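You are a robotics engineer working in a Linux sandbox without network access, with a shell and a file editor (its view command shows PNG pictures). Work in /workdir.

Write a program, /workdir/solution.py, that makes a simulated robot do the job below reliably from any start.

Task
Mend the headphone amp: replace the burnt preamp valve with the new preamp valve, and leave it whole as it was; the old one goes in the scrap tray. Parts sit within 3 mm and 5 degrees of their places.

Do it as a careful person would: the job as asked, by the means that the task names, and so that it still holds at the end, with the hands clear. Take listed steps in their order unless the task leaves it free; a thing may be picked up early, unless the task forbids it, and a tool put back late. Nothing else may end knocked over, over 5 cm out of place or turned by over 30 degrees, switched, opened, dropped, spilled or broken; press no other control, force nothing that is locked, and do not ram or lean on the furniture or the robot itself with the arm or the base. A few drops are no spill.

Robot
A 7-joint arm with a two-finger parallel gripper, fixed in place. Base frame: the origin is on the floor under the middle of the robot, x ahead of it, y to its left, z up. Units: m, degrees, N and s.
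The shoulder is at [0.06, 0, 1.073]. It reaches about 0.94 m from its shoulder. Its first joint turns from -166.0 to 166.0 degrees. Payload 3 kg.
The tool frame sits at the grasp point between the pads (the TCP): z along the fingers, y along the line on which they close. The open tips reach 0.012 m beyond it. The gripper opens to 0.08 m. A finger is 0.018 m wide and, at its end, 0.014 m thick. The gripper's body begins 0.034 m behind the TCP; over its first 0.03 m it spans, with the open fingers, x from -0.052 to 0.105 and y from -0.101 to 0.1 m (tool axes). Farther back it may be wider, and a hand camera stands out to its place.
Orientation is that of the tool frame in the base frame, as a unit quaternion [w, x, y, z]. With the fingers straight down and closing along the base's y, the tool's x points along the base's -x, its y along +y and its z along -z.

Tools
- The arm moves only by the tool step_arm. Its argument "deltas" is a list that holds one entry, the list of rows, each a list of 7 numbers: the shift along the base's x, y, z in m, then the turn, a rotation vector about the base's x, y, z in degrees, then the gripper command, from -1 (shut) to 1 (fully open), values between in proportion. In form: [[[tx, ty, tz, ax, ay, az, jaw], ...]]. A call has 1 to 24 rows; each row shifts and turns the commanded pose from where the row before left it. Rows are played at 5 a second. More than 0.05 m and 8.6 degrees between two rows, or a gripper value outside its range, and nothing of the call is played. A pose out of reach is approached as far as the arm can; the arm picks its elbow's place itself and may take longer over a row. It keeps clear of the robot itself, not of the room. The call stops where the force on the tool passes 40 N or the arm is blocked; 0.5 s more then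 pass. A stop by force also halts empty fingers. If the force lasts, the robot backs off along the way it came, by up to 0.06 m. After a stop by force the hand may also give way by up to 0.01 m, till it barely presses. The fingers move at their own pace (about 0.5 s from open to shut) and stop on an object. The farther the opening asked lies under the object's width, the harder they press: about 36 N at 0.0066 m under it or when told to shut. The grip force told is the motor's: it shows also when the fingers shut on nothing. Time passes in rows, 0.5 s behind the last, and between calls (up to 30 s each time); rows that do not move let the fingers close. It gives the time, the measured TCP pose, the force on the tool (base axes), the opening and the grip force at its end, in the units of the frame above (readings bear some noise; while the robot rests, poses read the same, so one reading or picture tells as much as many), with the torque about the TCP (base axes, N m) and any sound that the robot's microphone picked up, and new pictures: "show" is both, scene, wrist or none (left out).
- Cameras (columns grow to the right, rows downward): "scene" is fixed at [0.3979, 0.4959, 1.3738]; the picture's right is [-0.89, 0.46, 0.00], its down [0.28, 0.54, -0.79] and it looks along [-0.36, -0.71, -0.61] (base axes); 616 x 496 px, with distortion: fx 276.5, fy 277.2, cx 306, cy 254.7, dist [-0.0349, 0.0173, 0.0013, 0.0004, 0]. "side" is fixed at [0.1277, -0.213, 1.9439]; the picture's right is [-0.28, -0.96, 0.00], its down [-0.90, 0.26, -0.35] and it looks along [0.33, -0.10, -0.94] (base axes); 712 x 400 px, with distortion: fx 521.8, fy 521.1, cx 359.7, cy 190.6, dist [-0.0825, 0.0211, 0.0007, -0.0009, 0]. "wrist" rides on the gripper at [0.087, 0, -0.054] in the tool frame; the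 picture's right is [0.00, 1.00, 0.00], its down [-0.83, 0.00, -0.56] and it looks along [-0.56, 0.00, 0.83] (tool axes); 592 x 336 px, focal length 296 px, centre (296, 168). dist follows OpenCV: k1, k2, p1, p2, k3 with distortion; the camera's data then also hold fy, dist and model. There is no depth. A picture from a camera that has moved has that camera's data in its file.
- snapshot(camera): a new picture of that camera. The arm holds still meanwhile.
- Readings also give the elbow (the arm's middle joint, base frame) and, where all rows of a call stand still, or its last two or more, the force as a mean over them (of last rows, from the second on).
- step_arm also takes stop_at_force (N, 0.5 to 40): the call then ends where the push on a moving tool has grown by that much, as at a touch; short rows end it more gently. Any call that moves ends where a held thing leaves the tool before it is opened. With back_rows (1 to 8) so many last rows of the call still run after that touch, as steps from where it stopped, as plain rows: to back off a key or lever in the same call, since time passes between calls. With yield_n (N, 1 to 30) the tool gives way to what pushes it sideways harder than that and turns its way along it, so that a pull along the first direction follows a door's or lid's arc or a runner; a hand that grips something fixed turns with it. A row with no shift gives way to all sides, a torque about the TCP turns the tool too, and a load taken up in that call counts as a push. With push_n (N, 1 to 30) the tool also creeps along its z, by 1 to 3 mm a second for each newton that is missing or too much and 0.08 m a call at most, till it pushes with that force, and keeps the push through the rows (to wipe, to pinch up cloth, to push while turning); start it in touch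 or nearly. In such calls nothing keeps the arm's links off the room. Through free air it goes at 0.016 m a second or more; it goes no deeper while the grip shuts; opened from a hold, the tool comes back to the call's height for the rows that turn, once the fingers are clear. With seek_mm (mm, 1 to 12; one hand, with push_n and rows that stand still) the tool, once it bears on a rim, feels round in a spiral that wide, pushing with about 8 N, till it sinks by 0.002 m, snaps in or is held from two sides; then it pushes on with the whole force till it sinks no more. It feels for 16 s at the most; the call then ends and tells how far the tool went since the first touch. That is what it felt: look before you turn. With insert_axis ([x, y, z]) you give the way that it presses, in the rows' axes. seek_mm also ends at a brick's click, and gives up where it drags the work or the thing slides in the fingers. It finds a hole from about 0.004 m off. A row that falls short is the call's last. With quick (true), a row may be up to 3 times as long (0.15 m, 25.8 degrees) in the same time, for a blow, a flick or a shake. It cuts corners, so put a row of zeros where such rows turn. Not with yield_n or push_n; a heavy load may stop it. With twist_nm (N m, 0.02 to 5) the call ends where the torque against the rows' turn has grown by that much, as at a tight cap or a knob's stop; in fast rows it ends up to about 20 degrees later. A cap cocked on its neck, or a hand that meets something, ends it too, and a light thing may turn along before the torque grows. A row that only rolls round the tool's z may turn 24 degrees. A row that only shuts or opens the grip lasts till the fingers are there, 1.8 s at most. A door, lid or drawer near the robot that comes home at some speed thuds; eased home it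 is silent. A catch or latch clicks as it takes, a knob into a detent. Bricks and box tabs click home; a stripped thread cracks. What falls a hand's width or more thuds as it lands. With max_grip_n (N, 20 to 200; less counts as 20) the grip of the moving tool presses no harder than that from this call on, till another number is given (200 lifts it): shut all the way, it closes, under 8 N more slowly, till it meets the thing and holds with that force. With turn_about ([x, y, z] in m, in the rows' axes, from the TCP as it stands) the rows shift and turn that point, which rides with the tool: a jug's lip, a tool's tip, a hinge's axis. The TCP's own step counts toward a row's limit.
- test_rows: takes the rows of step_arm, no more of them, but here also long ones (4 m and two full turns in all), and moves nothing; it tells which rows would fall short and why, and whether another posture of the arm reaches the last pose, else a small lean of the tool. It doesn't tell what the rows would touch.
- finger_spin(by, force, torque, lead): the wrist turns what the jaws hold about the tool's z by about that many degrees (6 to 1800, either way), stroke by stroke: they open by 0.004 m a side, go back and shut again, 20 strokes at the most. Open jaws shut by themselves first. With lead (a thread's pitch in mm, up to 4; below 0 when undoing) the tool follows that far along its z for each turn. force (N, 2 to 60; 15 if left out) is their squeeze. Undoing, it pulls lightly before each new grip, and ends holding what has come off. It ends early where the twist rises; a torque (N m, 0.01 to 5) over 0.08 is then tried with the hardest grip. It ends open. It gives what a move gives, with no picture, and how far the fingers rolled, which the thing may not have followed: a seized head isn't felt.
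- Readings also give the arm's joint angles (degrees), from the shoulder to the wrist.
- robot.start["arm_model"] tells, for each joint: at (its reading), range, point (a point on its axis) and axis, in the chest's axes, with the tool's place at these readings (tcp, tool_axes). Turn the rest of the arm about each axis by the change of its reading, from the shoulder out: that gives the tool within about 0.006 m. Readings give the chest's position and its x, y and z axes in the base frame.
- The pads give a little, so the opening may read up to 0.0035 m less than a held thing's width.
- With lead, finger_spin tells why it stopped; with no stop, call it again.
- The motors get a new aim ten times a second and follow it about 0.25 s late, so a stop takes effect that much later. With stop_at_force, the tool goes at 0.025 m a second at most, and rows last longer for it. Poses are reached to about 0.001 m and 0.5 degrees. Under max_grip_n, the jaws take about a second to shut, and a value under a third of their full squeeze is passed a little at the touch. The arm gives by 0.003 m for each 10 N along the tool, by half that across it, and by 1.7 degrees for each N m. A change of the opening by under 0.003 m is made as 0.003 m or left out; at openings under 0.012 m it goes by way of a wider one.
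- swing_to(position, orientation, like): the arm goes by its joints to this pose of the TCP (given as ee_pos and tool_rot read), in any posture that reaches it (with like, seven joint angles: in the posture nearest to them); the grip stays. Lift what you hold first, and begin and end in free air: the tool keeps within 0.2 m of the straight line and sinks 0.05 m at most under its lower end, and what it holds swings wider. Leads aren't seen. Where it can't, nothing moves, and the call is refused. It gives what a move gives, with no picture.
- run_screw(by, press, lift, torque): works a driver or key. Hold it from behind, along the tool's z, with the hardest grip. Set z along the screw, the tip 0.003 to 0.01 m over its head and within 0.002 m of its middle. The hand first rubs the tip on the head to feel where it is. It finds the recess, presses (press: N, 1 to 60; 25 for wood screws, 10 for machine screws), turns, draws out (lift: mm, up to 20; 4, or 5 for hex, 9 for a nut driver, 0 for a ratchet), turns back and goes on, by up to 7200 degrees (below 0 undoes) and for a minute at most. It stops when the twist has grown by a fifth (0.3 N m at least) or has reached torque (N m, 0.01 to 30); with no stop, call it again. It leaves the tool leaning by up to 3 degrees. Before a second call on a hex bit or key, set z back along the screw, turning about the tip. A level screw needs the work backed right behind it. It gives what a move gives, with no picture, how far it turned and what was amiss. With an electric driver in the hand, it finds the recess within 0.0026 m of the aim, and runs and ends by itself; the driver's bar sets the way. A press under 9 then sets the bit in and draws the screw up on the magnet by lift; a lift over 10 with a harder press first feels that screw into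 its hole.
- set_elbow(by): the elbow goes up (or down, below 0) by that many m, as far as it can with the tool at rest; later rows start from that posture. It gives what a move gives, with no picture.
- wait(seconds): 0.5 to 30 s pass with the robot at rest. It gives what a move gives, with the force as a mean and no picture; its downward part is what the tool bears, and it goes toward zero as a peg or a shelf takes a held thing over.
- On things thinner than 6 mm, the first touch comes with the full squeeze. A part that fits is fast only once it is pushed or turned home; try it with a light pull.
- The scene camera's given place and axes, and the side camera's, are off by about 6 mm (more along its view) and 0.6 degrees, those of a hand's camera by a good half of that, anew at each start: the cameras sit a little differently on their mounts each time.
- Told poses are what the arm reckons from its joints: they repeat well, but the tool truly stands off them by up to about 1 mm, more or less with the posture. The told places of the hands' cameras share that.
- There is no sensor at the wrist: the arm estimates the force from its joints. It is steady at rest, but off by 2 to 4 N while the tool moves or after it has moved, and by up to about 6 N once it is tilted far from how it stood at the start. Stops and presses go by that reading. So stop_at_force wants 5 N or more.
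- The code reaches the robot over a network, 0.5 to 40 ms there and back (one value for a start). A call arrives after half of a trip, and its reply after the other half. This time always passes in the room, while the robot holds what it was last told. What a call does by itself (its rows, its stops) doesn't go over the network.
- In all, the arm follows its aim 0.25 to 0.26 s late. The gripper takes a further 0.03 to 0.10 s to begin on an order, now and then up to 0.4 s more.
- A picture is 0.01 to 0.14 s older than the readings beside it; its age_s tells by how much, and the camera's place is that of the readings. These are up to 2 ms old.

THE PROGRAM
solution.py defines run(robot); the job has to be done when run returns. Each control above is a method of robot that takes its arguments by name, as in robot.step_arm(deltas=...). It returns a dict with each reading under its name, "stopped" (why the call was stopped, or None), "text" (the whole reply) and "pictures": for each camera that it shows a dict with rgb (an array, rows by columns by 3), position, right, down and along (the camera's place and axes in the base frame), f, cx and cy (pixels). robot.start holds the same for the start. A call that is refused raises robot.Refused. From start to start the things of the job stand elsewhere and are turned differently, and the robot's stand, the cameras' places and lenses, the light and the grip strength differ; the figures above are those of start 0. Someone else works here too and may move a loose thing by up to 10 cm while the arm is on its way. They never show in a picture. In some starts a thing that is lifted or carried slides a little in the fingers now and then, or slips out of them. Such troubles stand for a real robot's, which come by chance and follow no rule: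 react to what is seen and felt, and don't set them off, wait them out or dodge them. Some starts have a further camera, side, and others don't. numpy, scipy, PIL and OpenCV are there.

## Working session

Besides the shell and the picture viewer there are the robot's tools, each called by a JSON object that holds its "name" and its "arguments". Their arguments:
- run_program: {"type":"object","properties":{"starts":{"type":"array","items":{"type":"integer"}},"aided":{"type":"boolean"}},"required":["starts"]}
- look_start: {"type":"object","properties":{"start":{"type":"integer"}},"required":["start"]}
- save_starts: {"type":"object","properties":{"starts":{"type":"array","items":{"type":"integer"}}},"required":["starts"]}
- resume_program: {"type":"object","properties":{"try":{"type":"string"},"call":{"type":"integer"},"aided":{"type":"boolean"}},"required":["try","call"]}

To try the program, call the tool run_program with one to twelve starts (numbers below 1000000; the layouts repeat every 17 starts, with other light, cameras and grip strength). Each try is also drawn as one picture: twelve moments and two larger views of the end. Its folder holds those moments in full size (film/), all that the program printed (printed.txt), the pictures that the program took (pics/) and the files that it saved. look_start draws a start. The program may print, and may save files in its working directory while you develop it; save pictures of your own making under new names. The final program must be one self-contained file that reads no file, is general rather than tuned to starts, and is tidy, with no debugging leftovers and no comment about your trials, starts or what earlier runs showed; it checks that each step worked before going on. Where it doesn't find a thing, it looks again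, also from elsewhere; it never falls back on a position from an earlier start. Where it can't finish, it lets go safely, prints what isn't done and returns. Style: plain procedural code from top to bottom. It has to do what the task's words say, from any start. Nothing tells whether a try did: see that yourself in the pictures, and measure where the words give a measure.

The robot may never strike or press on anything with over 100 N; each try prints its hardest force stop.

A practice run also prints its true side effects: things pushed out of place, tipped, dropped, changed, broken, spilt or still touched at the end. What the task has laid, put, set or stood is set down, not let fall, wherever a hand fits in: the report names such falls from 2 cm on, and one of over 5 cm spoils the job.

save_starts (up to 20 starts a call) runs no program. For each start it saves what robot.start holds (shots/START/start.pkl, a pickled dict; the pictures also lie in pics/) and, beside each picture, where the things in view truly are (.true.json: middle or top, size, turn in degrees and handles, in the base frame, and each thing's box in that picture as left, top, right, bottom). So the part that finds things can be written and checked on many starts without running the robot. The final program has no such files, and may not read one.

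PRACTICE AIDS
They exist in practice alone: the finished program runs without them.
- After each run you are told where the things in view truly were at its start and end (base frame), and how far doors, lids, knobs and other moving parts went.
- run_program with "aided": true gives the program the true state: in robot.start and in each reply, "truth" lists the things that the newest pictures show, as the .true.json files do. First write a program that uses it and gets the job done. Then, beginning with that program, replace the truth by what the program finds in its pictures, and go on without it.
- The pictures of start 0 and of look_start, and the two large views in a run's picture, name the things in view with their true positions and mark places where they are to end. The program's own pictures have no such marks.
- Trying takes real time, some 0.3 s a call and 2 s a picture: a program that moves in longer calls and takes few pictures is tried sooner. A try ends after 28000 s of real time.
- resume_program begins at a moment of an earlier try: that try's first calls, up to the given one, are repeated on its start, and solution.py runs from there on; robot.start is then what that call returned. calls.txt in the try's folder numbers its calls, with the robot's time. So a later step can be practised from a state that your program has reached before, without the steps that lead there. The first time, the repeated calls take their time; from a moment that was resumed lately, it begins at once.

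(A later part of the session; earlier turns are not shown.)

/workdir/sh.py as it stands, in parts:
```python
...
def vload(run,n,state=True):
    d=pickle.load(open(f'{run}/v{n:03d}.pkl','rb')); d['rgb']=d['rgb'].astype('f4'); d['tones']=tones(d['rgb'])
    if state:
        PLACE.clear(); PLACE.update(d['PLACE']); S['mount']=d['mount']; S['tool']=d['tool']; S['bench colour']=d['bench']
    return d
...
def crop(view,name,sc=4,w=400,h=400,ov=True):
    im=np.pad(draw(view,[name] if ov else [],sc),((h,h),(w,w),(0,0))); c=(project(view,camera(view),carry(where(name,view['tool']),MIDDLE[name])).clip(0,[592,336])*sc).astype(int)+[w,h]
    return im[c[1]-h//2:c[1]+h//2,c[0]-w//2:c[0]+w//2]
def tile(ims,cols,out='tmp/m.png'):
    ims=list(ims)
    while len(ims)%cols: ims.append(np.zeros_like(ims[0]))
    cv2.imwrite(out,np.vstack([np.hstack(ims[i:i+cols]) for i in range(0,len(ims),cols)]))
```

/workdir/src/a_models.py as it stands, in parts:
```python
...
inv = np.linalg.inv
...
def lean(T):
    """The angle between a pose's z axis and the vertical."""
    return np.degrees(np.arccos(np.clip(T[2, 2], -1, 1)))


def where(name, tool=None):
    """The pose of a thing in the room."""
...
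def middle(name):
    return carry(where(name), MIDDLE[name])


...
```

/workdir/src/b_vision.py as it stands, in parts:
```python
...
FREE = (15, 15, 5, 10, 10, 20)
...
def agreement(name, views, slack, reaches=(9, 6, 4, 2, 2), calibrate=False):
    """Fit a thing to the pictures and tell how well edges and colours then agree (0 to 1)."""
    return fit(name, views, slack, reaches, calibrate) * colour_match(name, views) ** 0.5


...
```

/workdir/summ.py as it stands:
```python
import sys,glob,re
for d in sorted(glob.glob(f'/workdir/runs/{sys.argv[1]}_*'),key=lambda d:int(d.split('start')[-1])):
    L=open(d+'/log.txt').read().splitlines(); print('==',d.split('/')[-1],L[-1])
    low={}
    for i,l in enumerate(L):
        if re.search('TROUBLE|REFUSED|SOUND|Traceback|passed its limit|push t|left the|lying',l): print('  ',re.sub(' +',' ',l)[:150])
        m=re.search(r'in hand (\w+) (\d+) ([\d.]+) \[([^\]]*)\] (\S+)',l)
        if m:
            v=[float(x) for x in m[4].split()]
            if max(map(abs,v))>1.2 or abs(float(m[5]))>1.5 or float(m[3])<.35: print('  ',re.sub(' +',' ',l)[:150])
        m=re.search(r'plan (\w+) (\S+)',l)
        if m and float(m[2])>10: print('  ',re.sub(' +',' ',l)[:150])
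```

```bash
cd /workdir && cat src/e_job.py; python summ.py 012
```

```text
# ---------------------------------------------------------------- planning a move

WIDTH = dict(guard=0.0116, shield=0.0312, old=0.021, new=0.021)
PLAY = 0.008  # how much wider than a thing the fingers open


def grasps(name):
    """Ways to hold a thing: a cost, and the tool's pose in the thing's frame."""
    def hold(height, tilt=0, back=0):
        return pose((-back, 0, height), (0, 180 - tilt, 0))

    if name == "guard":
        return [(0, hold(0.107) @ yawed(a)) for a in (0, 180)]
    top, radius = (0.061 if name == "shield" else 0.046), WIDTH[name] / 2
    ways = [(0, yawed(a) @ hold(top)) for a in range(0, 360, 15 if name == "shield" else 360)]
    ways += [(2 + 50 * down, hold(top - down, tilt, 0.0175 - radius))
             for tilt in (40, 45, 50) for down in (0.004, 0.011)]
    ways += [(2 + abs(tilt - 90) / 20 + 50 * abs(along),
              hold(MIDDLE[name][2] + along, tilt, max(0, 0.0145 + abs(tilt - 90) / 8000 - radius)) @ yawed(a))
             for tilt in (65, 90, 115) for along in (-0.012, 0, 0.012) for a in (0, 180)]
    return ways


def spun(name):
    """The poses of a round thing that differ only by a spin, the first with its y axis level."""
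    T = where(name)
    if name == "guard" or (name == "shield" and lean(T) < 30):
        return [T]
    level = heading(-T[2, :2]) if lean(T) > 30 else 0
    return [T @ yawed(level + a) for a in range(0, 360, 15)]


def work_centre():
    return np.mean([middle("amp"), middle("board")], axis=0)


def plan(name, goals):
    """The best pose in which to take a thing, with the grasp, so that it can be put at one of the goals."""
    best = (np.inf, None, None)
    for cost, grasp in grasps(name):
        if cost < best[0]:
            pick, T = min(((awkwardness(T @ grasp, WIDTH[name] + PLAY, name), T) for T in spun(name)),
                          key=first)
            if cost + pick < best[0]:
                best = min(best, (cost + pick + best_goal(name, goals, grasp)[0], T, grasp),
                           key=first)
    return best


def best_goal(name, goals, grasp):
    """The cost of, and the goal at, the easiest putting down; the hand had best lean toward the work."""
    def cost(goal):
        tool = goal @ grasp
        outward = -tool[:2, 2] @ unit((goal[:3, 3] - work_centre())[:2])
        return awkwardness(tool, WIDTH[name] + PLAY, name) + outward

    return min(((cost(goal), goal) for goal in goals), key=first)


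def free_spot(name):
    """A place on the bare bench with room around it, near the work."""
    free = S["bare"].astype(np.uint8)
    for other in set(PLACE) - {name}:
        cells = (carry(where(other), POINTS[other])[:, 1::-1] - S["plan"][0, 0, ::-1]) / 0.005
        cv2.fillConvexPoly(free, cv2.convexHull(cells.astype(np.int32)), 0)
    for spot in S["shunned"]:
        free[np.linalg.norm(S["plan"] - spot, axis=2) < 0.03] = 0
    room = cv2.distanceTransform(free, cv2.DIST_L2, 5) * 0.005
    spokes = np.moveaxis(S["plan"] - S["shoulder"][:2], 2, 0)
    bearings = [heading(middle(fixture) - S["shoulder"]) for fixture in FIXTURES]
    outside = np.abs(heading(spokes) - heading(spokes).clip(min(bearings), max(bearings)))
    merit = (np.minimum(room, 0.14 if name == "guard" else 0.1) - 0.02 * outside
             - 0.7 * np.abs(np.hypot(*spokes) - 0.56).clip(0.1)
             - 0.1 * np.linalg.norm(S["plan"] - work_centre()[:2], axis=2))
    cell = np.unravel_index(merit.argmax(), merit.shape)
    if room[cell] < np.ptp(POINTS[name], axis=0).max() / 2 + 0.015:
        raise Trouble("there is no free place on the bench")
    return pose((*S["plan"][cell], 0))


def goals_for(name, place):
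    """The poses in which a thing may be put at a place, in that place's frame."""
    turns = [yawed(a) for a in range(0, 360, 15)]
    if place == "amp":
        return [HOMES[name][0][1] @ T for T in (turns if name == "new" else turns[:1])]
    if place == "board":
        return [HOLDER @ T for T in turns]
    if place == "tray":
        return [T @ resting(name, (0, tilt, 0), 0.004) for T in turns for tilt in (40, 90)]
    spot = free_spot(name)
    if place == "aside":
        return [spot @ T @ resting(name) for T in turns]
    goals = [spot @ T @ resting(name, (0, 90, 0)) for T in turns]
    costs = [best_goal(name, [goal], grasps(name)[-22][1])[0] for goal in goals]
    return [goal for goal, cost in zip(goals, costs) if cost <= min(costs) + 0.7]


def frame_of(place):
    return place if place in FIXTURES else "room"


# ---------------------------------------------------------------- taking and putting

def line_up(tool):
    """Bring the tool exactly to a pose that it is close to."""
    for _ in range(2):
        if np.linalg.norm((tool - S["tool"])[:3, 3]) > 0.0003 or np.linalg.norm(turn_between(S["tool"], tool)) > 0.3:
            glide(tool)


def take(name, T, grasp):
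    """Grip a thing, which is at pose T, and lift it."""
    frame = PLACE[name][0]
    PLACE[name] = (frame, inv(where(frame)) @ T)
    rise = carry(T, POINTS[name])[:, 2].max() + 0.04 - (T @ grasp)[2, 3]
    S["jaw"] = 1.0
    travel(raised(T @ grasp, rise))
    view = photograph()
    still_there(frame if frame in ("amp", "board") else name, view)
    tool = where(name) @ grasp
    set_jaws(WIDTH[name] + PLAY)
    line_up(raised(tool, rise))
    if glide(tool, step=0.01, stop_at_force=7) and S["tool"][2, 3] - tool[2, 3] > 0.002:
        S["unsure"].add(name)
        raise Trouble(f"the fingers met something on the way to the {TITLE[name]}")
    set_jaws(0)
    if abs(S["gap"] - WIDTH[name] + 0.001) > 0.0035:
        S["unsure"].add(name)
        set_jaws(max(S["gap"], WIDTH[name]) + PLAY)
        raise Trouble(f"the fingers did not close on the {TITLE[name]}")
    in_hand = inv(S["tool"]) @ where(name)
    in_hand[1, 3] = 0
    PLACE[name], S["width"] = ("tool", in_hand), WIDTH[name]
    stopped = glide(raised(S["tool"], 0.11 if name == "guard" else 0.08 if name == "shield" else 0.03),
                    step=0.01, stop_at_force=25)
    check_hold()
    if stopped:
        let_go(name)
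        raise Trouble(f"the {TITLE[name]} does not come free")


def let_go(name):
    PLACE[name] = ("room", where(name))
    S["unsure"].add(name)
    set_jaws(WIDTH[name] + PLAY)
    glide(raised(S["tool"], 0.04), step=0.01)


def push_home(tool, force):
    """Push the held part straight down into its seat; if it bears on the rim, feel for the hole."""
    for attempt in range(3):
        short = (S["tool"] - tool)[2, 3]
        if short > 0.012 or (short < 0.0015 and (attempt or force < 10)):
            break
        if attempt == 1 and short > 0.0055:
            play(still(5), push_n=9, seek_mm=4, insert_axis=[0, 0, -1])
        glide(raised(S["tool"], -short - force / 1100), step=0.002, stop_at_force=force + 3 * attempt)
        check_hold()


def put(name, place):
    """Set the held thing down at a place, push it home if that is a seat, and let go."""
    frame = frame_of(place)
    cost, goal = best_goal(name, [where(frame) @ T for T in goals_for(name, place)], inv(PLACE[name][1]))
    if np.isinf(cost):
        raise Trouble(f"the hand has no room to put the {TITLE[name]} down")
    goal = inv(where(frame)) @ goal

    def tool():
        return where(frame) @ goal @ inv(PLACE[name][1])

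    rise = dict(guard=0.1, shield=0.085).get(name, 0.03) if place == "amp" else 0.035
    travel(raised(tool(), rise))
    view = photograph()
    check_in_fingers(name, view)
    if frame != "room":
        still_there(frame, view)
    line_up(raised(tool(), rise))
    stopped = glide(raised(tool(), 0.012), step=0.01, stop_at_force=6)
    stopped = stopped or glide(raised(tool(), -0.002), step=0.002, stop_at_force=6)
    check_hold()
    if place in ("amp", "board"):
        push_home(tool(), 22 if (name, place) == ("new", "amp") else 8)
    if (S["tool"] - tool())[2, 3] > 0.004:
        glide(raised(S["tool"], rise), step=0.01)
        if frame == "room":
            S["shunned"].append(goal[:2, 3])
        else:
            S["unsure"].add(frame)
        raise Trouble(f"the {TITLE[name]} does not go down into place")
    let_go(name)
    if place == "aside":
        S["unsure"].remove(name)


def move(name, place):
    """Take a thing to a place; one that lies awkwardly is first laid where it is easy to take."""
    if held() != name:
        cost, T, grasp = plan(name, [where(frame_of(place)) @ T for T in goals_for(name, place)])
        if cost > 15 and lean(where(name)) > 30:
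            place = "lying"
            cost, T, grasp = plan(name, goals_for(name, place))
        if np.isinf(cost):
            raise Trouble(f"the hand has no room to take the {TITLE[name]}")
        S["bound for"] = place
        take(name, T, grasp)
    put(name, S["bound for"])


# ---------------------------------------------------------------- the job

def next_move():
    """The next thing to move and its place, from where everything is now; None when all is done."""
    at = {name: frame for name, (frame, _) in PLACE.items()}
    if held():
        return held(), S["bound for"]
    if lean(where("new")) > 30:
        return "new", "board"
    if at["old"] == "amp":
        return next(((n, "aside") for n in ("guard", "shield") if at[n] == "amp"), ("old", "tray"))
    if at["old"] != "tray":
        return "old", "tray"
    return next(((n, "amp") for n in ("new", "shield", "guard") if at[n] != "amp"), None)


def run(robot):
    start = note(robot.start)
    arm = {key: np.array(value) for key, value in start["arm_model"].items()}
    chest = np.array(start["chest position"])
    plan_of_bench = plan_grid((0.4, 0), 0.9, 0.005)
    S.update(robot=robot, arm=arm, chest=chest, shoulder=chest + arm["point"][1], mount=MOUNT, jaw=1.0,
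             plan=plan_of_bench, chart=np.zeros(plan_of_bench.shape, np.float32), shunned=[], unsure={"amp", "tray", "board", "new"})
    PLACE.update({name: ("room", np.eye(4)) for name in S["unsure"]})
    PLACE.update({name: HOMES[name][0] for name in ("old", "shield", "guard")})
    for _ in range(12):
        try:
            if "survey" not in S:
                survey()
            while True:
                for name in ("amp", "tray", "board", "guard", "shield", "old", "new"):
                    if name in S["unsure"]:
                        locate(name)
                step = next_move()
                if step is None:
                    glide(at_cruise(S["tool"]))
                    print("The amp is mended.")
                    return
                move(*step)
        except Trouble as trouble:
            print(f"Looking again: {trouble}.")
== 012_start7 [ 113.3 c60] end cpu 29
   [ 113.3 c60] plan new inf 0.1s
   [ 113.3 c60] plan new inf 0.1s
   [ 113.3 c60] TROUBLE the hand has no room to take the new valve | tcp [514.4 468.2 899.9] F [-3.3, -0.2, 0.0] gap 0.0799 gf 0.0 J [ 43 28 3 107 -3 41 
   [ 113.3 c60] plan new inf 0.1s
   [ 113.3 c60] plan new inf 0.1s
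   [ 113.3 c60] TROUBLE the hand has no room to take the new valve | tcp [514.4 468.2 899.9] F [-3.3, -0.2, 0.0] gap 0.0799 gf 0.0 J [ 43 28 3 107 -3 41 
   [ 113.3 c60] plan new inf 0.1s
   [ 113.3 c60] plan new inf 0.1s
   [ 113.3 c60] TROUBLE the hand has no room to take the new valve | tcp [514.4 468.2 899.9] F [-3.3, -0.2, 0.0] gap 0.0799 gf 0.0 J [ 43 28 3 107 -3 41 
   [ 113.3 c60] plan new inf 0.1s
   [ 113.3 c60] plan new inf 0.1s
   [ 113.3 c60] TROUBLE the hand has no room to take the new valve | tcp [514.4 468.2 899.9] F [-3.3, -0.2, 0.0] gap 0.0799 gf 0.0 J [ 43 28 3 107 -3 41 
   [ 113.3 c60] plan new inf 0.1s
   [ 113.3 c60] plan new inf 0.1s
   [ 113.3 c60] TROUBLE the hand has no room to take the new valve | tcp [514.4 468.2 899.9] F [-3.3, -0.2, 0.0] gap 0.0799 gf 0.0 J [ 43 28 3 107 -3 41 
   [ 113.3 c60] Traceback (most recent call last):
== 012_start8 [ 455.9 c264] end cpu 42
   [ 119.8 c63] plan new 11.2 0.4s [-7. 0. 42.] tilt 50 hand 43 [ 46. 66. 0. 60. -24. 91. -29.]
== 012_start10 [ 120.4 c62] end cpu 28
   [ 120.4 c62] plan new inf 0.1s
   [ 120.4 c62] plan new inf 0.1s
   [ 120.4 c62] TROUBLE the hand has no room to take the new valve | tcp [606.4 352.9 904.9] F [-1.1, 0.6, 2.1] gap 0.08 gf 0.0 J [ 32 27 2 108 -2 41 -16
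   [ 120.4 c62] plan new inf 0.1s
   [ 120.4 c62] plan new inf 0.1s
   [ 120.4 c62] TROUBLE the hand has no room to take the new valve | tcp [606.4 352.9 904.9] F [-1.1, 0.6, 2.1] gap 0.08 gf 0.0 J [ 32 27 2 108 -2 41 -16
   [ 120.4 c62] plan new inf 0.1s
   [ 120.4 c62] plan new inf 0.1s
   [ 120.4 c62] TROUBLE the hand has no room to take the new valve | tcp [606.4 352.9 904.9] F [-1.1, 0.6, 2.1] gap 0.08 gf 0.0 J [ 32 27 2 108 -2 41 -16
   [ 120.4 c62] plan new inf 0.1s
   [ 120.4 c62] plan new inf 0.1s
   [ 120.4 c62] TROUBLE the hand has no room to take the new valve | tcp [606.4 352.9 904.9] F [-1.1, 0.6, 2.1] gap 0.08 gf 0.0 J [ 32 27 2 108 -2 41 -16
   [ 120.4 c62] plan new inf 0.1s
   [ 120.4 c62] plan new inf 0.1s
   [ 120.4 c62] TROUBLE the hand has no room to take the new valve | tcp [606.4 352.9 904.9] F [-1.1, 0.6, 2.1] gap 0.08 gf 0.0 J [ 32 27 2 108 -2 41 -16
   [ 120.4 c62] Traceback (most recent call last):
== 012_start11 [ 644.1 c348] end cpu 60
   [ 181.4 c94] plan new inf 0.2s
   [ 201.2 c104] put new lying
   [ 307.9 c168] STOP stopped in row 3: the held thing left the tool z 0.9211 F [0.8, -0.6, 0.6] gap 0.0
   [ 307.9 c168] TROUBLE the valve guard slipped out of the fingers | tcp [ 641.8 -473.3 921.1] F [0.8, -0.6, 0.6] gap 0.0 gf 17.5 J [-39 46 0 72 0 62 -1
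== 012_start13 [ 382.6 c199] end cpu 76
   [ 281.7 c146] STOP stopped in row 5: the held thing left the tool z 0.9377 F [0.7, 0.9, 0.0] gap 0.0
   [ 281.7 c146] TROUBLE the valve guard slipped out of the fingers | tcp [ 663. -433.3 937.7] F [0.7, 0.9, 0.0] gap 0.0 gf 19.7 J [-34 43 -2 75 2 62 57]
   [ 368.3 c190] STOP the held thing left the tool z 1.0517 F [2.3, 3.0, 0.1] gap 0.0065
   [ 368.3 c190] TROUBLE the valve shield slipped out of the fingers | tcp [ 718.7 -146.8 1051.7] F [2.3, 3.0, 0.1] gap 0.0065 gf 0.1 J [ -14 23 1 90 0 6
   [ 382.6 c199] Traceback (most recent call last):
== 012_start14 [ 117.7 c60] end cpu 28
   [ 117.7 c60] plan new inf 0.1s
   [ 117.7 c60] plan new inf 0.1s
   [ 117.7 c60] TROUBLE the hand has no room to take the new valve | tcp [481.3 434.3 904.7] F [-1.4, 0.6, -0.8] gap 0.0802 gf 0.0 J [ 42 20 4 118 -3 37 
   [ 117.7 c60] plan new inf 0.1s
   [ 117.7 c60] plan new inf 0.1s
   [ 117.7 c60] TROUBLE the hand has no room to take the new valve | tcp [481.3 434.3 904.7] F [-1.4, 0.6, -0.8] gap 0.0802 gf 0.0 J [ 42 20 4 118 -3 37 
   [ 117.7 c60] plan new inf 0.1s
   [ 117.7 c60] plan new inf 0.1s
   [ 117.7 c60] TROUBLE the hand has no room to take the new valve | tcp [481.3 434.3 904.7] F [-1.4, 0.6, -0.8] gap 0.0802 gf 0.0 J [ 42 20 4 118 -3 37 
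   [ 117.7 c60] plan new inf 0.1s
   [ 117.7 c60] plan new inf 0.1s
   [ 117.7 c60] TROUBLE the hand has no room to take the new valve | tcp [481.3 434.3 904.7] F [-1.4, 0.6, -0.8] gap 0.0802 gf 0.0 J [ 42 20 4 118 -3 37 
   [ 117.7 c60] plan new inf 0.1s
   [ 117.7 c60] plan new inf 0.1s
   [ 117.7 c60] TROUBLE the hand has no room to take the new valve | tcp [481.3 434.3 904.7] F [-1.4, 0.6, -0.8] gap 0.0802 gf 0.0 J [ 42 20 4 118 -3 37 
   [ 117.7 c60] Traceback (most recent call last):
== 012_start15 [ 468.2 c259] end cpu 46
   [ 142.3 c74] in hand new 19 0.54 [ 0.4 -0. 3.6] -14.3 err [-0.1 -4. 0. ] lean 14.2/13
   [ 275.1 c145] in hand old 28 0.62 [ 0.4 -0. 2.4] -1.4 err [ 0.1 -0.8 1.8] lean 38.8/39
   [ 435.4 c240] in hand guard 43 0.57 [ 0.5 -0.2 8.9] -0.7 err [-0.7 -1. 0.3] lean 0.7/0
== 012_start16 [ 540.7 c299] end cpu 47
   [ 115.9 c61] plan new inf 0.2s
   [ 115.9 c61] plan new 10.1 0.2s [-4. 0. 15.8] tilt 90 hand 8 [ 32. 59. 0. 74. 10. 44. -75.]
   [ 132.9 c71] put new lying
   [ 317.0 c175] REFUSED it found no way there; nothing moved
   [ 323.4 c178] TROUBLE the arm fell short | tcp [ 615.7 407.1 1046.8] F [0.5, 0.6, -0.3] gap 0.0195 gf 28.0 J [ -25 99 110 91 -71 84 -209]
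   [ 323.4 c178] REFUSED it found no way there; nothing moved
   [ 325.2 c180] TROUBLE the arm fell short | tcp [ 613.2 409.4 1043.7] F [0.4, 1.7, 0.0] gap 0.0195 gf 27.9 J [ -26 99 110 92 -71 83 -209]
```

```bash
cd /workdir && ls runs/012_start7 && cat runs/012_start7/log.txt | head -40 && cat t4.py | head -30; ls; ls shots
```

```text
calls.txt
film
film.png
log.txt
pics
printed.txt
solution.py
v000.pkl
v001.pkl
v002.pkl
v003.pkl
v004.pkl
v005.pkl
v006.pkl
v007.pkl
v008.pkl
v009.pkl
v010.pkl
v011.pkl
v012.pkl
v013.pkl
v014.pkl
v015.pkl
v016.pkl
v017.pkl
[  16.1 c12] locate amp
[  16.1 c12]   recognise amp [0, 1, 2, 3] [(0.37, 772, 206, 805), (0.19, 769, 207, 805), (0.18, 763, 191, 805), (0.17, 779, 209, 805)]
[  38.7 c21]   agree amp [4, 5, 6] 0.36 col 0.44 moved [ 2.6  3.4 -0.1] [ 0.  -0.  -0.1] 
[  38.7 c21]   recognise amp [4, 5, 6] [(0.24, 772, 212, 805), (0.15, 768, 204, 805), (0.15, 769, 207, 805), (0.13, 776, 187, 805)]
[  38.7 c21]   agree amp [4, 5, 6] 0.61 col 0.52 moved [-5.4  2.8 -0. ] [-0.   0.  -0.1] 
[  69.0 c36]   agree amp [4, 5, 6, 7, 8, 9, 10] 0.57 col 0.44 moved [ 0.2 -0.1 -0. ] [-0.   0.   0.1] 
[  69.0 c36]   found amp room [769.  211.9 805.2] lean 0.0 yaw -64.9
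[  69.0 c36]   mount [ 2.5 -0.4 -2.2] [1.5 5.3 0.9]
[  69.0 c36] locate tray
[  69.0 c36]   recognise tray [0, 1, 2, 3] [(0.56, 402, 447, 752), (0.56, 401, 447, 752), (0.41, 400, 446, 752), (0.4, 400, 456, 752)]
[  83.8 c43]   agree tray [11, 12] 0.56 col 0.74 moved [ 0.3  1.  -0. ] [-0.  -0.  -0.3] 
[  83.8 c43]   found tray room [401.8 448.3 752.1] lean 0.0 yaw -23.2
[  83.8 c43] locate board
[  83.8 c43]   recognise board [0, 1, 2, 3] [(0.77, 513, 379, 749), (0.77, 513, 379, 749), (0.76, 513, 379, 749), (0.76, 513, 379, 749)]
[  92.8 c49]   agree board [13, 14] 0.76 col 0.68 moved [ 0.3  0.1 -0. ] [ 0.  -0.  -0.1] 
[  92.8 c49]   found board room [513.4 379.5 749. ] lean 0.0 yaw 157.1
[  92.8 c49] locate new
[  92.8 c49]   recognise new [0, 1, 2, 3] [(0.52, 485, 444, 751), (0.41, 480, 449, 755), (0.39, 483, 441, 752), (0.23, 467, 435, 735)]
[ 113.3 c60]   agree new [15, 16, 17] 0.40 col 0.49 moved [ 0.6  0.9 -1.3] [-0.  -1.1 -2.4] err [ 2.  -3.  -0.2] lean 90.6/90
[ 113.3 c60]   agree new [15, 16, 17] 0.00 col 0.00 moved [0. 0. 0.] [0. 0. 0.] err [ 268.6 -242.7   70.8] lean 0.0/90
[ 113.3 c60]   agree new [15, 16, 17] 0.05 col 0.06 moved [-1.1  2.8  9.9] [ 6.6 -4.5 -0. ] err [ 30.2 -63.9  39.8] lean 7.9/90
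[ 113.3 c60]   recognise new [15, 16, 17] [(0.41, 485, 445, 750), (0.33, 484, 445, 748), (0.27, 484, 443, 749), (0.25, 484, 444, 753)]
[ 113.3 c60]   found new room [485.  445.2 750.2] lean 90.0 yaw -43.4
[ 113.3 c60]   plan new inf 0.1s
[ 113.3 c60]   plan new inf 0.1s
[ 113.3 c60] TROUBLE the hand has no room to take the new valve | tcp [514.4 468.2 899.9] F [-3.3, -0.2, 0.0] gap 0.0799 gf 0.0 J [  43   28    3  107   -3   41 -172]
[ 113.3 c60]   plan new inf 0.1s
[ 113.3 c60]   plan new inf 0.1s
[ 113.3 c60] TROUBLE the hand has no room to take the new valve | tcp [514.4 468.2 899.9] F [-3.3, -0.2, 0.0] gap 0.0799 gf 0.0 J [  43   28    3  107   -3   41 -172]
[ 113.3 c60]   plan new inf 0.1s
[ 113.3 c60]   plan new inf 0.1s
[ 113.3 c60] TROUBLE the hand has no room to take the new valve | tcp [514.4 468.2 899.9] F [-3.3, -0.2, 0.0] gap 0.0799 gf 0.0 J [  43   28    3  107   -3   41 -172]
[ 113.3 c60]   plan new inf 0.1s
[ 113.3 c60]   plan new inf 0.1s
[ 113.3 c60] TROUBLE the hand has no room to take the new valve | tcp [514.4 468.2 899.9] F [-3.3, -0.2, 0.0] gap 0.0799 gf 0.0 J [  43   28    3  107   -3   41 -172]
[ 113.3 c60]   plan new inf 0.1s
[ 113.3 c60]   plan new inf 0.1s
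[ 113.3 c60] TROUBLE the hand has no room to take the new valve | tcp [514.4 468.2 899.9] F [-3.3, -0.2, 0.0] gap 0.0799 gf 0.0 J [  43   28    3  107   -3   41 -172]
[ 113.3 c60] Traceback (most recent call last):
  File "solution.py", line 1205, in _run
import pickle,time
exec(open('final.py').read())
np.set_printoptions(precision=3,suppress=True)
print(MOUNT)
st=pickle.load(open('shots/0/start.pkl','rb')); note(st)
arm = {key: np.array(value) for key, value in st["arm_model"].items()}; S.update(arm=arm,chest=np.array(st['chest position'])); S['shoulder']=S['chest']+arm['point'][1]
print(S['shoulder'],forward(np.array(st['joint angles']))[0],S['tool'])
T=aimed((0.64,0,.74),.52,0,75); print(T); t=time.time(); print(posture(T),time.time()-t, {k:len(v) for k,v in WIRE.items()})
for r in (.4,.5,.6,.7,.78):
    print(r,[[int(posture(pose((.06+r,0,z))@yawed(a)@pose(turn=(0,180+45,0)))[1]) for a in range(0,360,30)] for z in (.76,1.02)])
__pycache__
build.sh
dev.py
dims.py
dims2.py
final.py
lib0.py
lib1.py
mont.py
off.py
ortho.py
ov.py
pics
rect.py
runs
sh.py
shots
solution.py
src
start0
summ.py
t1.py
t2.py
t3.py
t4.py
tmp
vis0.py
0
1
10
11
12
13
14
15
16
2
3
4
5
6
7
8
9
```

```bash
cd /workdir && cat > t5.py <<'EOF'
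exec(open('sh.py').read())
import glob
ims=[]
for st in (7,10,14):
    run=f'runs/012_start{st}'
    n=len(glob.glob(run+'/v*.pkl'))
    vs=[vload(run,k) for k in range(n-3,n)]
    agreement('new',vs,FREE)
    print(st,middle('new'),lean(where('new')),(inv(where('board'))@where('new'))[:3,[2,3]].T)
    ims+=[crop(v,'new',3,600,450,False) for v in vs]
tile(ims,3)
EOF
OMP_NUM_THREADS=1 python t5.py
```

```text
7 [0.49 0.44 0.75] 90.56636835764117 [[ 0.31  0.95 -0.01]
 [ 0.04 -0.08  0.01]]
10 [0.57 0.34 0.76] 88.76159122660079 [[-0.22  0.98  0.02]
 [ 0.03 -0.01  0.02]]
14 [0.45 0.41 0.76] 91.21036271045469 [[ 1.    0.09 -0.02]
 [-0.03 -0.03  0.02]]
```

View /workdir/tmp/m.png

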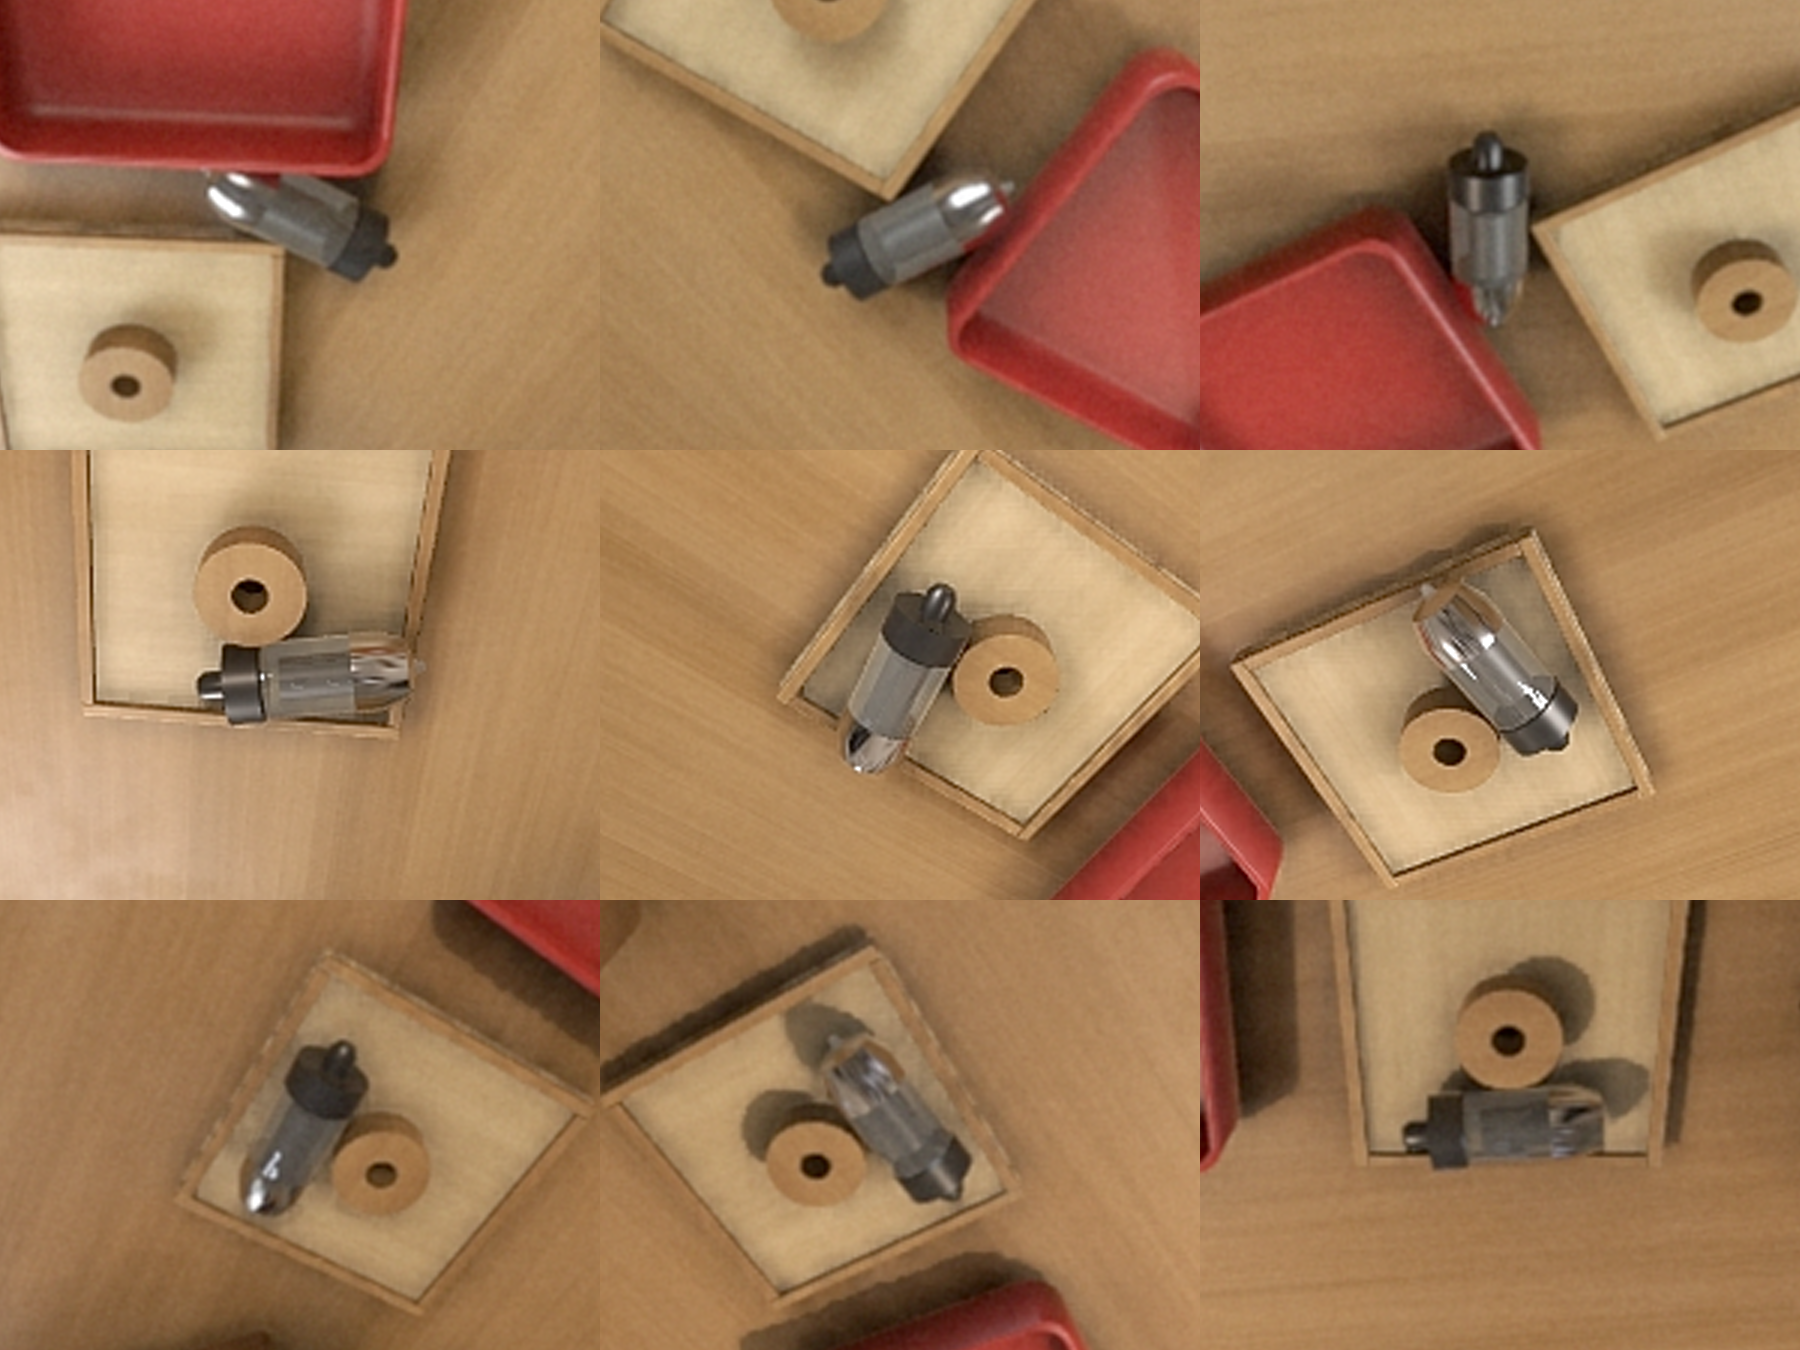

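```bash
cd /workdir && grep -n -B8 -A3 REFUSED runs/012_start16/log.txt | head -24 | cut -c1-190; sed -n '/take guard/,$p' runs/012_start13/log.txt | cut -c1-170 | head -40
```

```text
56-[ 281.5 c154] put shield aside
57-[ 288.7 c158]   in hand shield 31 0.71 [-0.1 -0.  -0. ] 0.1 err [-0.4  0.   0.6] lean 0.2/0
58-[ 293.6 c162]   let go shield foot [489.9 340.1 740.3] tcp [489.8 340.4 801.2] F [-1.4, 0.8, 4.2] gap 0.0304 gf 29.1 J [ 36  27   2 127  -2  26 -95]
59-[ 297.1 c164]   plan old 2.4 0.6s [ 0.  0. 46.] tilt 0 hand 0 [   2.   42.    0.   92.    0.   46. -127.]
60-[ 297.1 c164] take old
61-[ 305.2 c168]   agree amp [32] 0.65 col 0.57 moved [0.1 0.  0.1] [-0. -0.  0.] 
62-[ 315.2 c174]   lifted tcp [752.3  29.1 866.9] F [-0.9, 1.4, -3.6] gap 0.0195 gf 28.4 J [   1   39    2   93   -2   48 -126]
63-[ 315.2 c174] put old tray
64:[ 317.0 c175] REFUSED it found no way there; nothing moved
65-[ 323.4 c178] TROUBLE the arm fell short | tcp [ 615.7  407.1 1046.8] F [0.5, 0.6, -0.3] gap 0.0195 gf 28.0 J [ -25   99  110   91  -71   84 -209]
66-[ 323.4 c178] put old tray
67:[ 323.4 c178] REFUSED it found no way there; nothing moved
68-[ 325.2 c180] TROUBLE the arm fell short | tcp [ 613.2  409.4 1043.7] F [0.4, 1.7, 0.0] gap 0.0195 gf 27.9 J [ -26   99  110   92  -71   83 -209]
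69-[ 325.2 c180] put old tray
70-[ 336.6 c184]   in hand old 33 0.66 [-0.   0.  -0.3] -0.2 err [-0.   0.4  0.6] lean 39.8/40
[ 265.8 c136] take guard
[ 271.7 c140]   agree amp [36] 0.62 col 0.47 moved [-0.1  0.2  0. ] [0. 0. 0.] 
[ 281.7 c146]    STOP stopped in row 5: the held thing left the tool z 0.9377 F [0.7, 0.9, 0.0] gap 0.0
[ 281.7 c146] TROUBLE the valve guard slipped out of the fingers | tcp [ 663.  -433.3  937.7] F [0.7, 0.9, 0.0] gap 0.0 gf 19.7 J [-34  43  -2  75   2  62  57]
[ 281.7 c146] locate guard
[ 297.2 c158]   agree guard [37, 38, 39] 0.23 col 0.29 moved [-4.   4.5 -6.6] [ 1.1  2.1 -0.5] err [-3.3  3.5 35. ] lean 2.3/0
[ 297.2 c158]   agree guard [37, 38, 39] 0.60 col 0.50 moved [-0.5  0.1 -0.3] [-0.   0.2 -0. ] err [-0.4 -0.5  0.1] lean 0.2/0
[ 297.2 c158]   recognise guard [37, 38, 39] [(0.09, 694, -301, 766), (0.09, 690, -297, 774), (0.08, 628, -336, 770), (0.08, 631, -330, 772)]
[ 297.2 c158]   found guard amp [ 663.1 -432.6  845.4] lean 0.0 yaw -93.4
[ 297.2 c158]   plan guard 2.1 0.2s [  0.   0. 107.] tilt 0 hand 0 [-36.  46.   0.  76.  -0.  58.  58.]
[ 297.2 c158] take guard
[ 309.8 c162]   agree amp [40] 0.57 col 0.39 moved [-0.4 -0.   0. ] [ 0. -0.  0.] 
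[ 322.9 c168]   lifted tcp [ 662.4 -432.6 1006.7] F [0.3, 0.9, -3.6] gap 0.0118 gf 28.8 J [-34  39  -2  71   1  70  57]
[ 322.9 c168] put guard aside
[ 332.6 c172]   in hand guard 41 0.71 [-0.  -0.2  0. ] -0.0 err [-0.9 -0.2 -0.5] lean 0.5/0
[ 337.9 c176]    STOP stopped in row 7: touch z 0.8471 F [0.1, 0.7, -2.1] gap 0.0118
[ 337.9 c176]   let go guard foot [ 434.1 -259.7  740.4] tcp [ 434.8 -259.7  847.1] F [0.1, 0.7, -2.1] gap 0.0118 gf 29.1 J [ -32   10   -2  146    0   25 -170]
[ 340.7 c178]   plan shield 2.2 1.6s [ 0.  0. 61.] tilt 0 hand 0 [-36.  50.   0.  76.   0.  54.  43.]
[ 340.7 c178] take shield
[ 351.9 c182]   agree amp [42] 0.69 col 0.58 moved [0.4 0.1 0. ] [0. 0. 0.] 
[ 363.1 c188]   lifted tcp [ 662.9 -432.5  930.3] F [0.5, 0.0, 0.0] gap 0.03 gf 28.2 J [-35  44   0  74   0  62  42]
[ 363.1 c188] put shield aside
[ 368.3 c190]    STOP the held thing left the tool z 1.0517 F [2.3, 3.0, 0.1] gap 0.0065
[ 368.3 c190] TROUBLE the valve shield slipped out of the fingers | tcp [ 718.7 -146.8 1051.7] F [2.3, 3.0, 0.1] gap 0.0065 gf 0.1 J [ -14   23    1   90    0   67 -107]
[ 368.3 c190] locate shield
[ 382.6 c199]   agree shield [43, 44, 45] 0.14 col 0.18 moved [-3.7  1.5 -1. ] [ 3.5 -0.5  0. ] err [ 203.2 -442.5 1007. ] lean 3.8/90
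[ 382.6 c199]   agree shield [43, 44, 45] 0.31 col 0.57 moved [ 1.   7.3 16.7] [-5.2  5.1 -0. ] err [ 151.9 -722.2  823.7] lean 7.3/90
[ 382.6 c199] Traceback (most recent call last):
  File "solution.py", line 1205, in _run
    try: f(robot)
         ~^^^^^^^
  File "solution.py", line 1120, in run
    locate(name)
    ~~~~~~^^^^^^
  File "solution.py", line 1176, in _locate
    log('locate', name); f(name); log('  found', name, PLACE[name][0], middle(name) * 1000, f'lean {lean(where(name)):.1f} yaw {heading(where(name)[:3,0]):.1f}')
                         ~^^^^^^
  File "solution.py", line 840, in locate
    if examine(name, trusted):
       ~~~~~~~^^^^^^^^^^^^^^^
```

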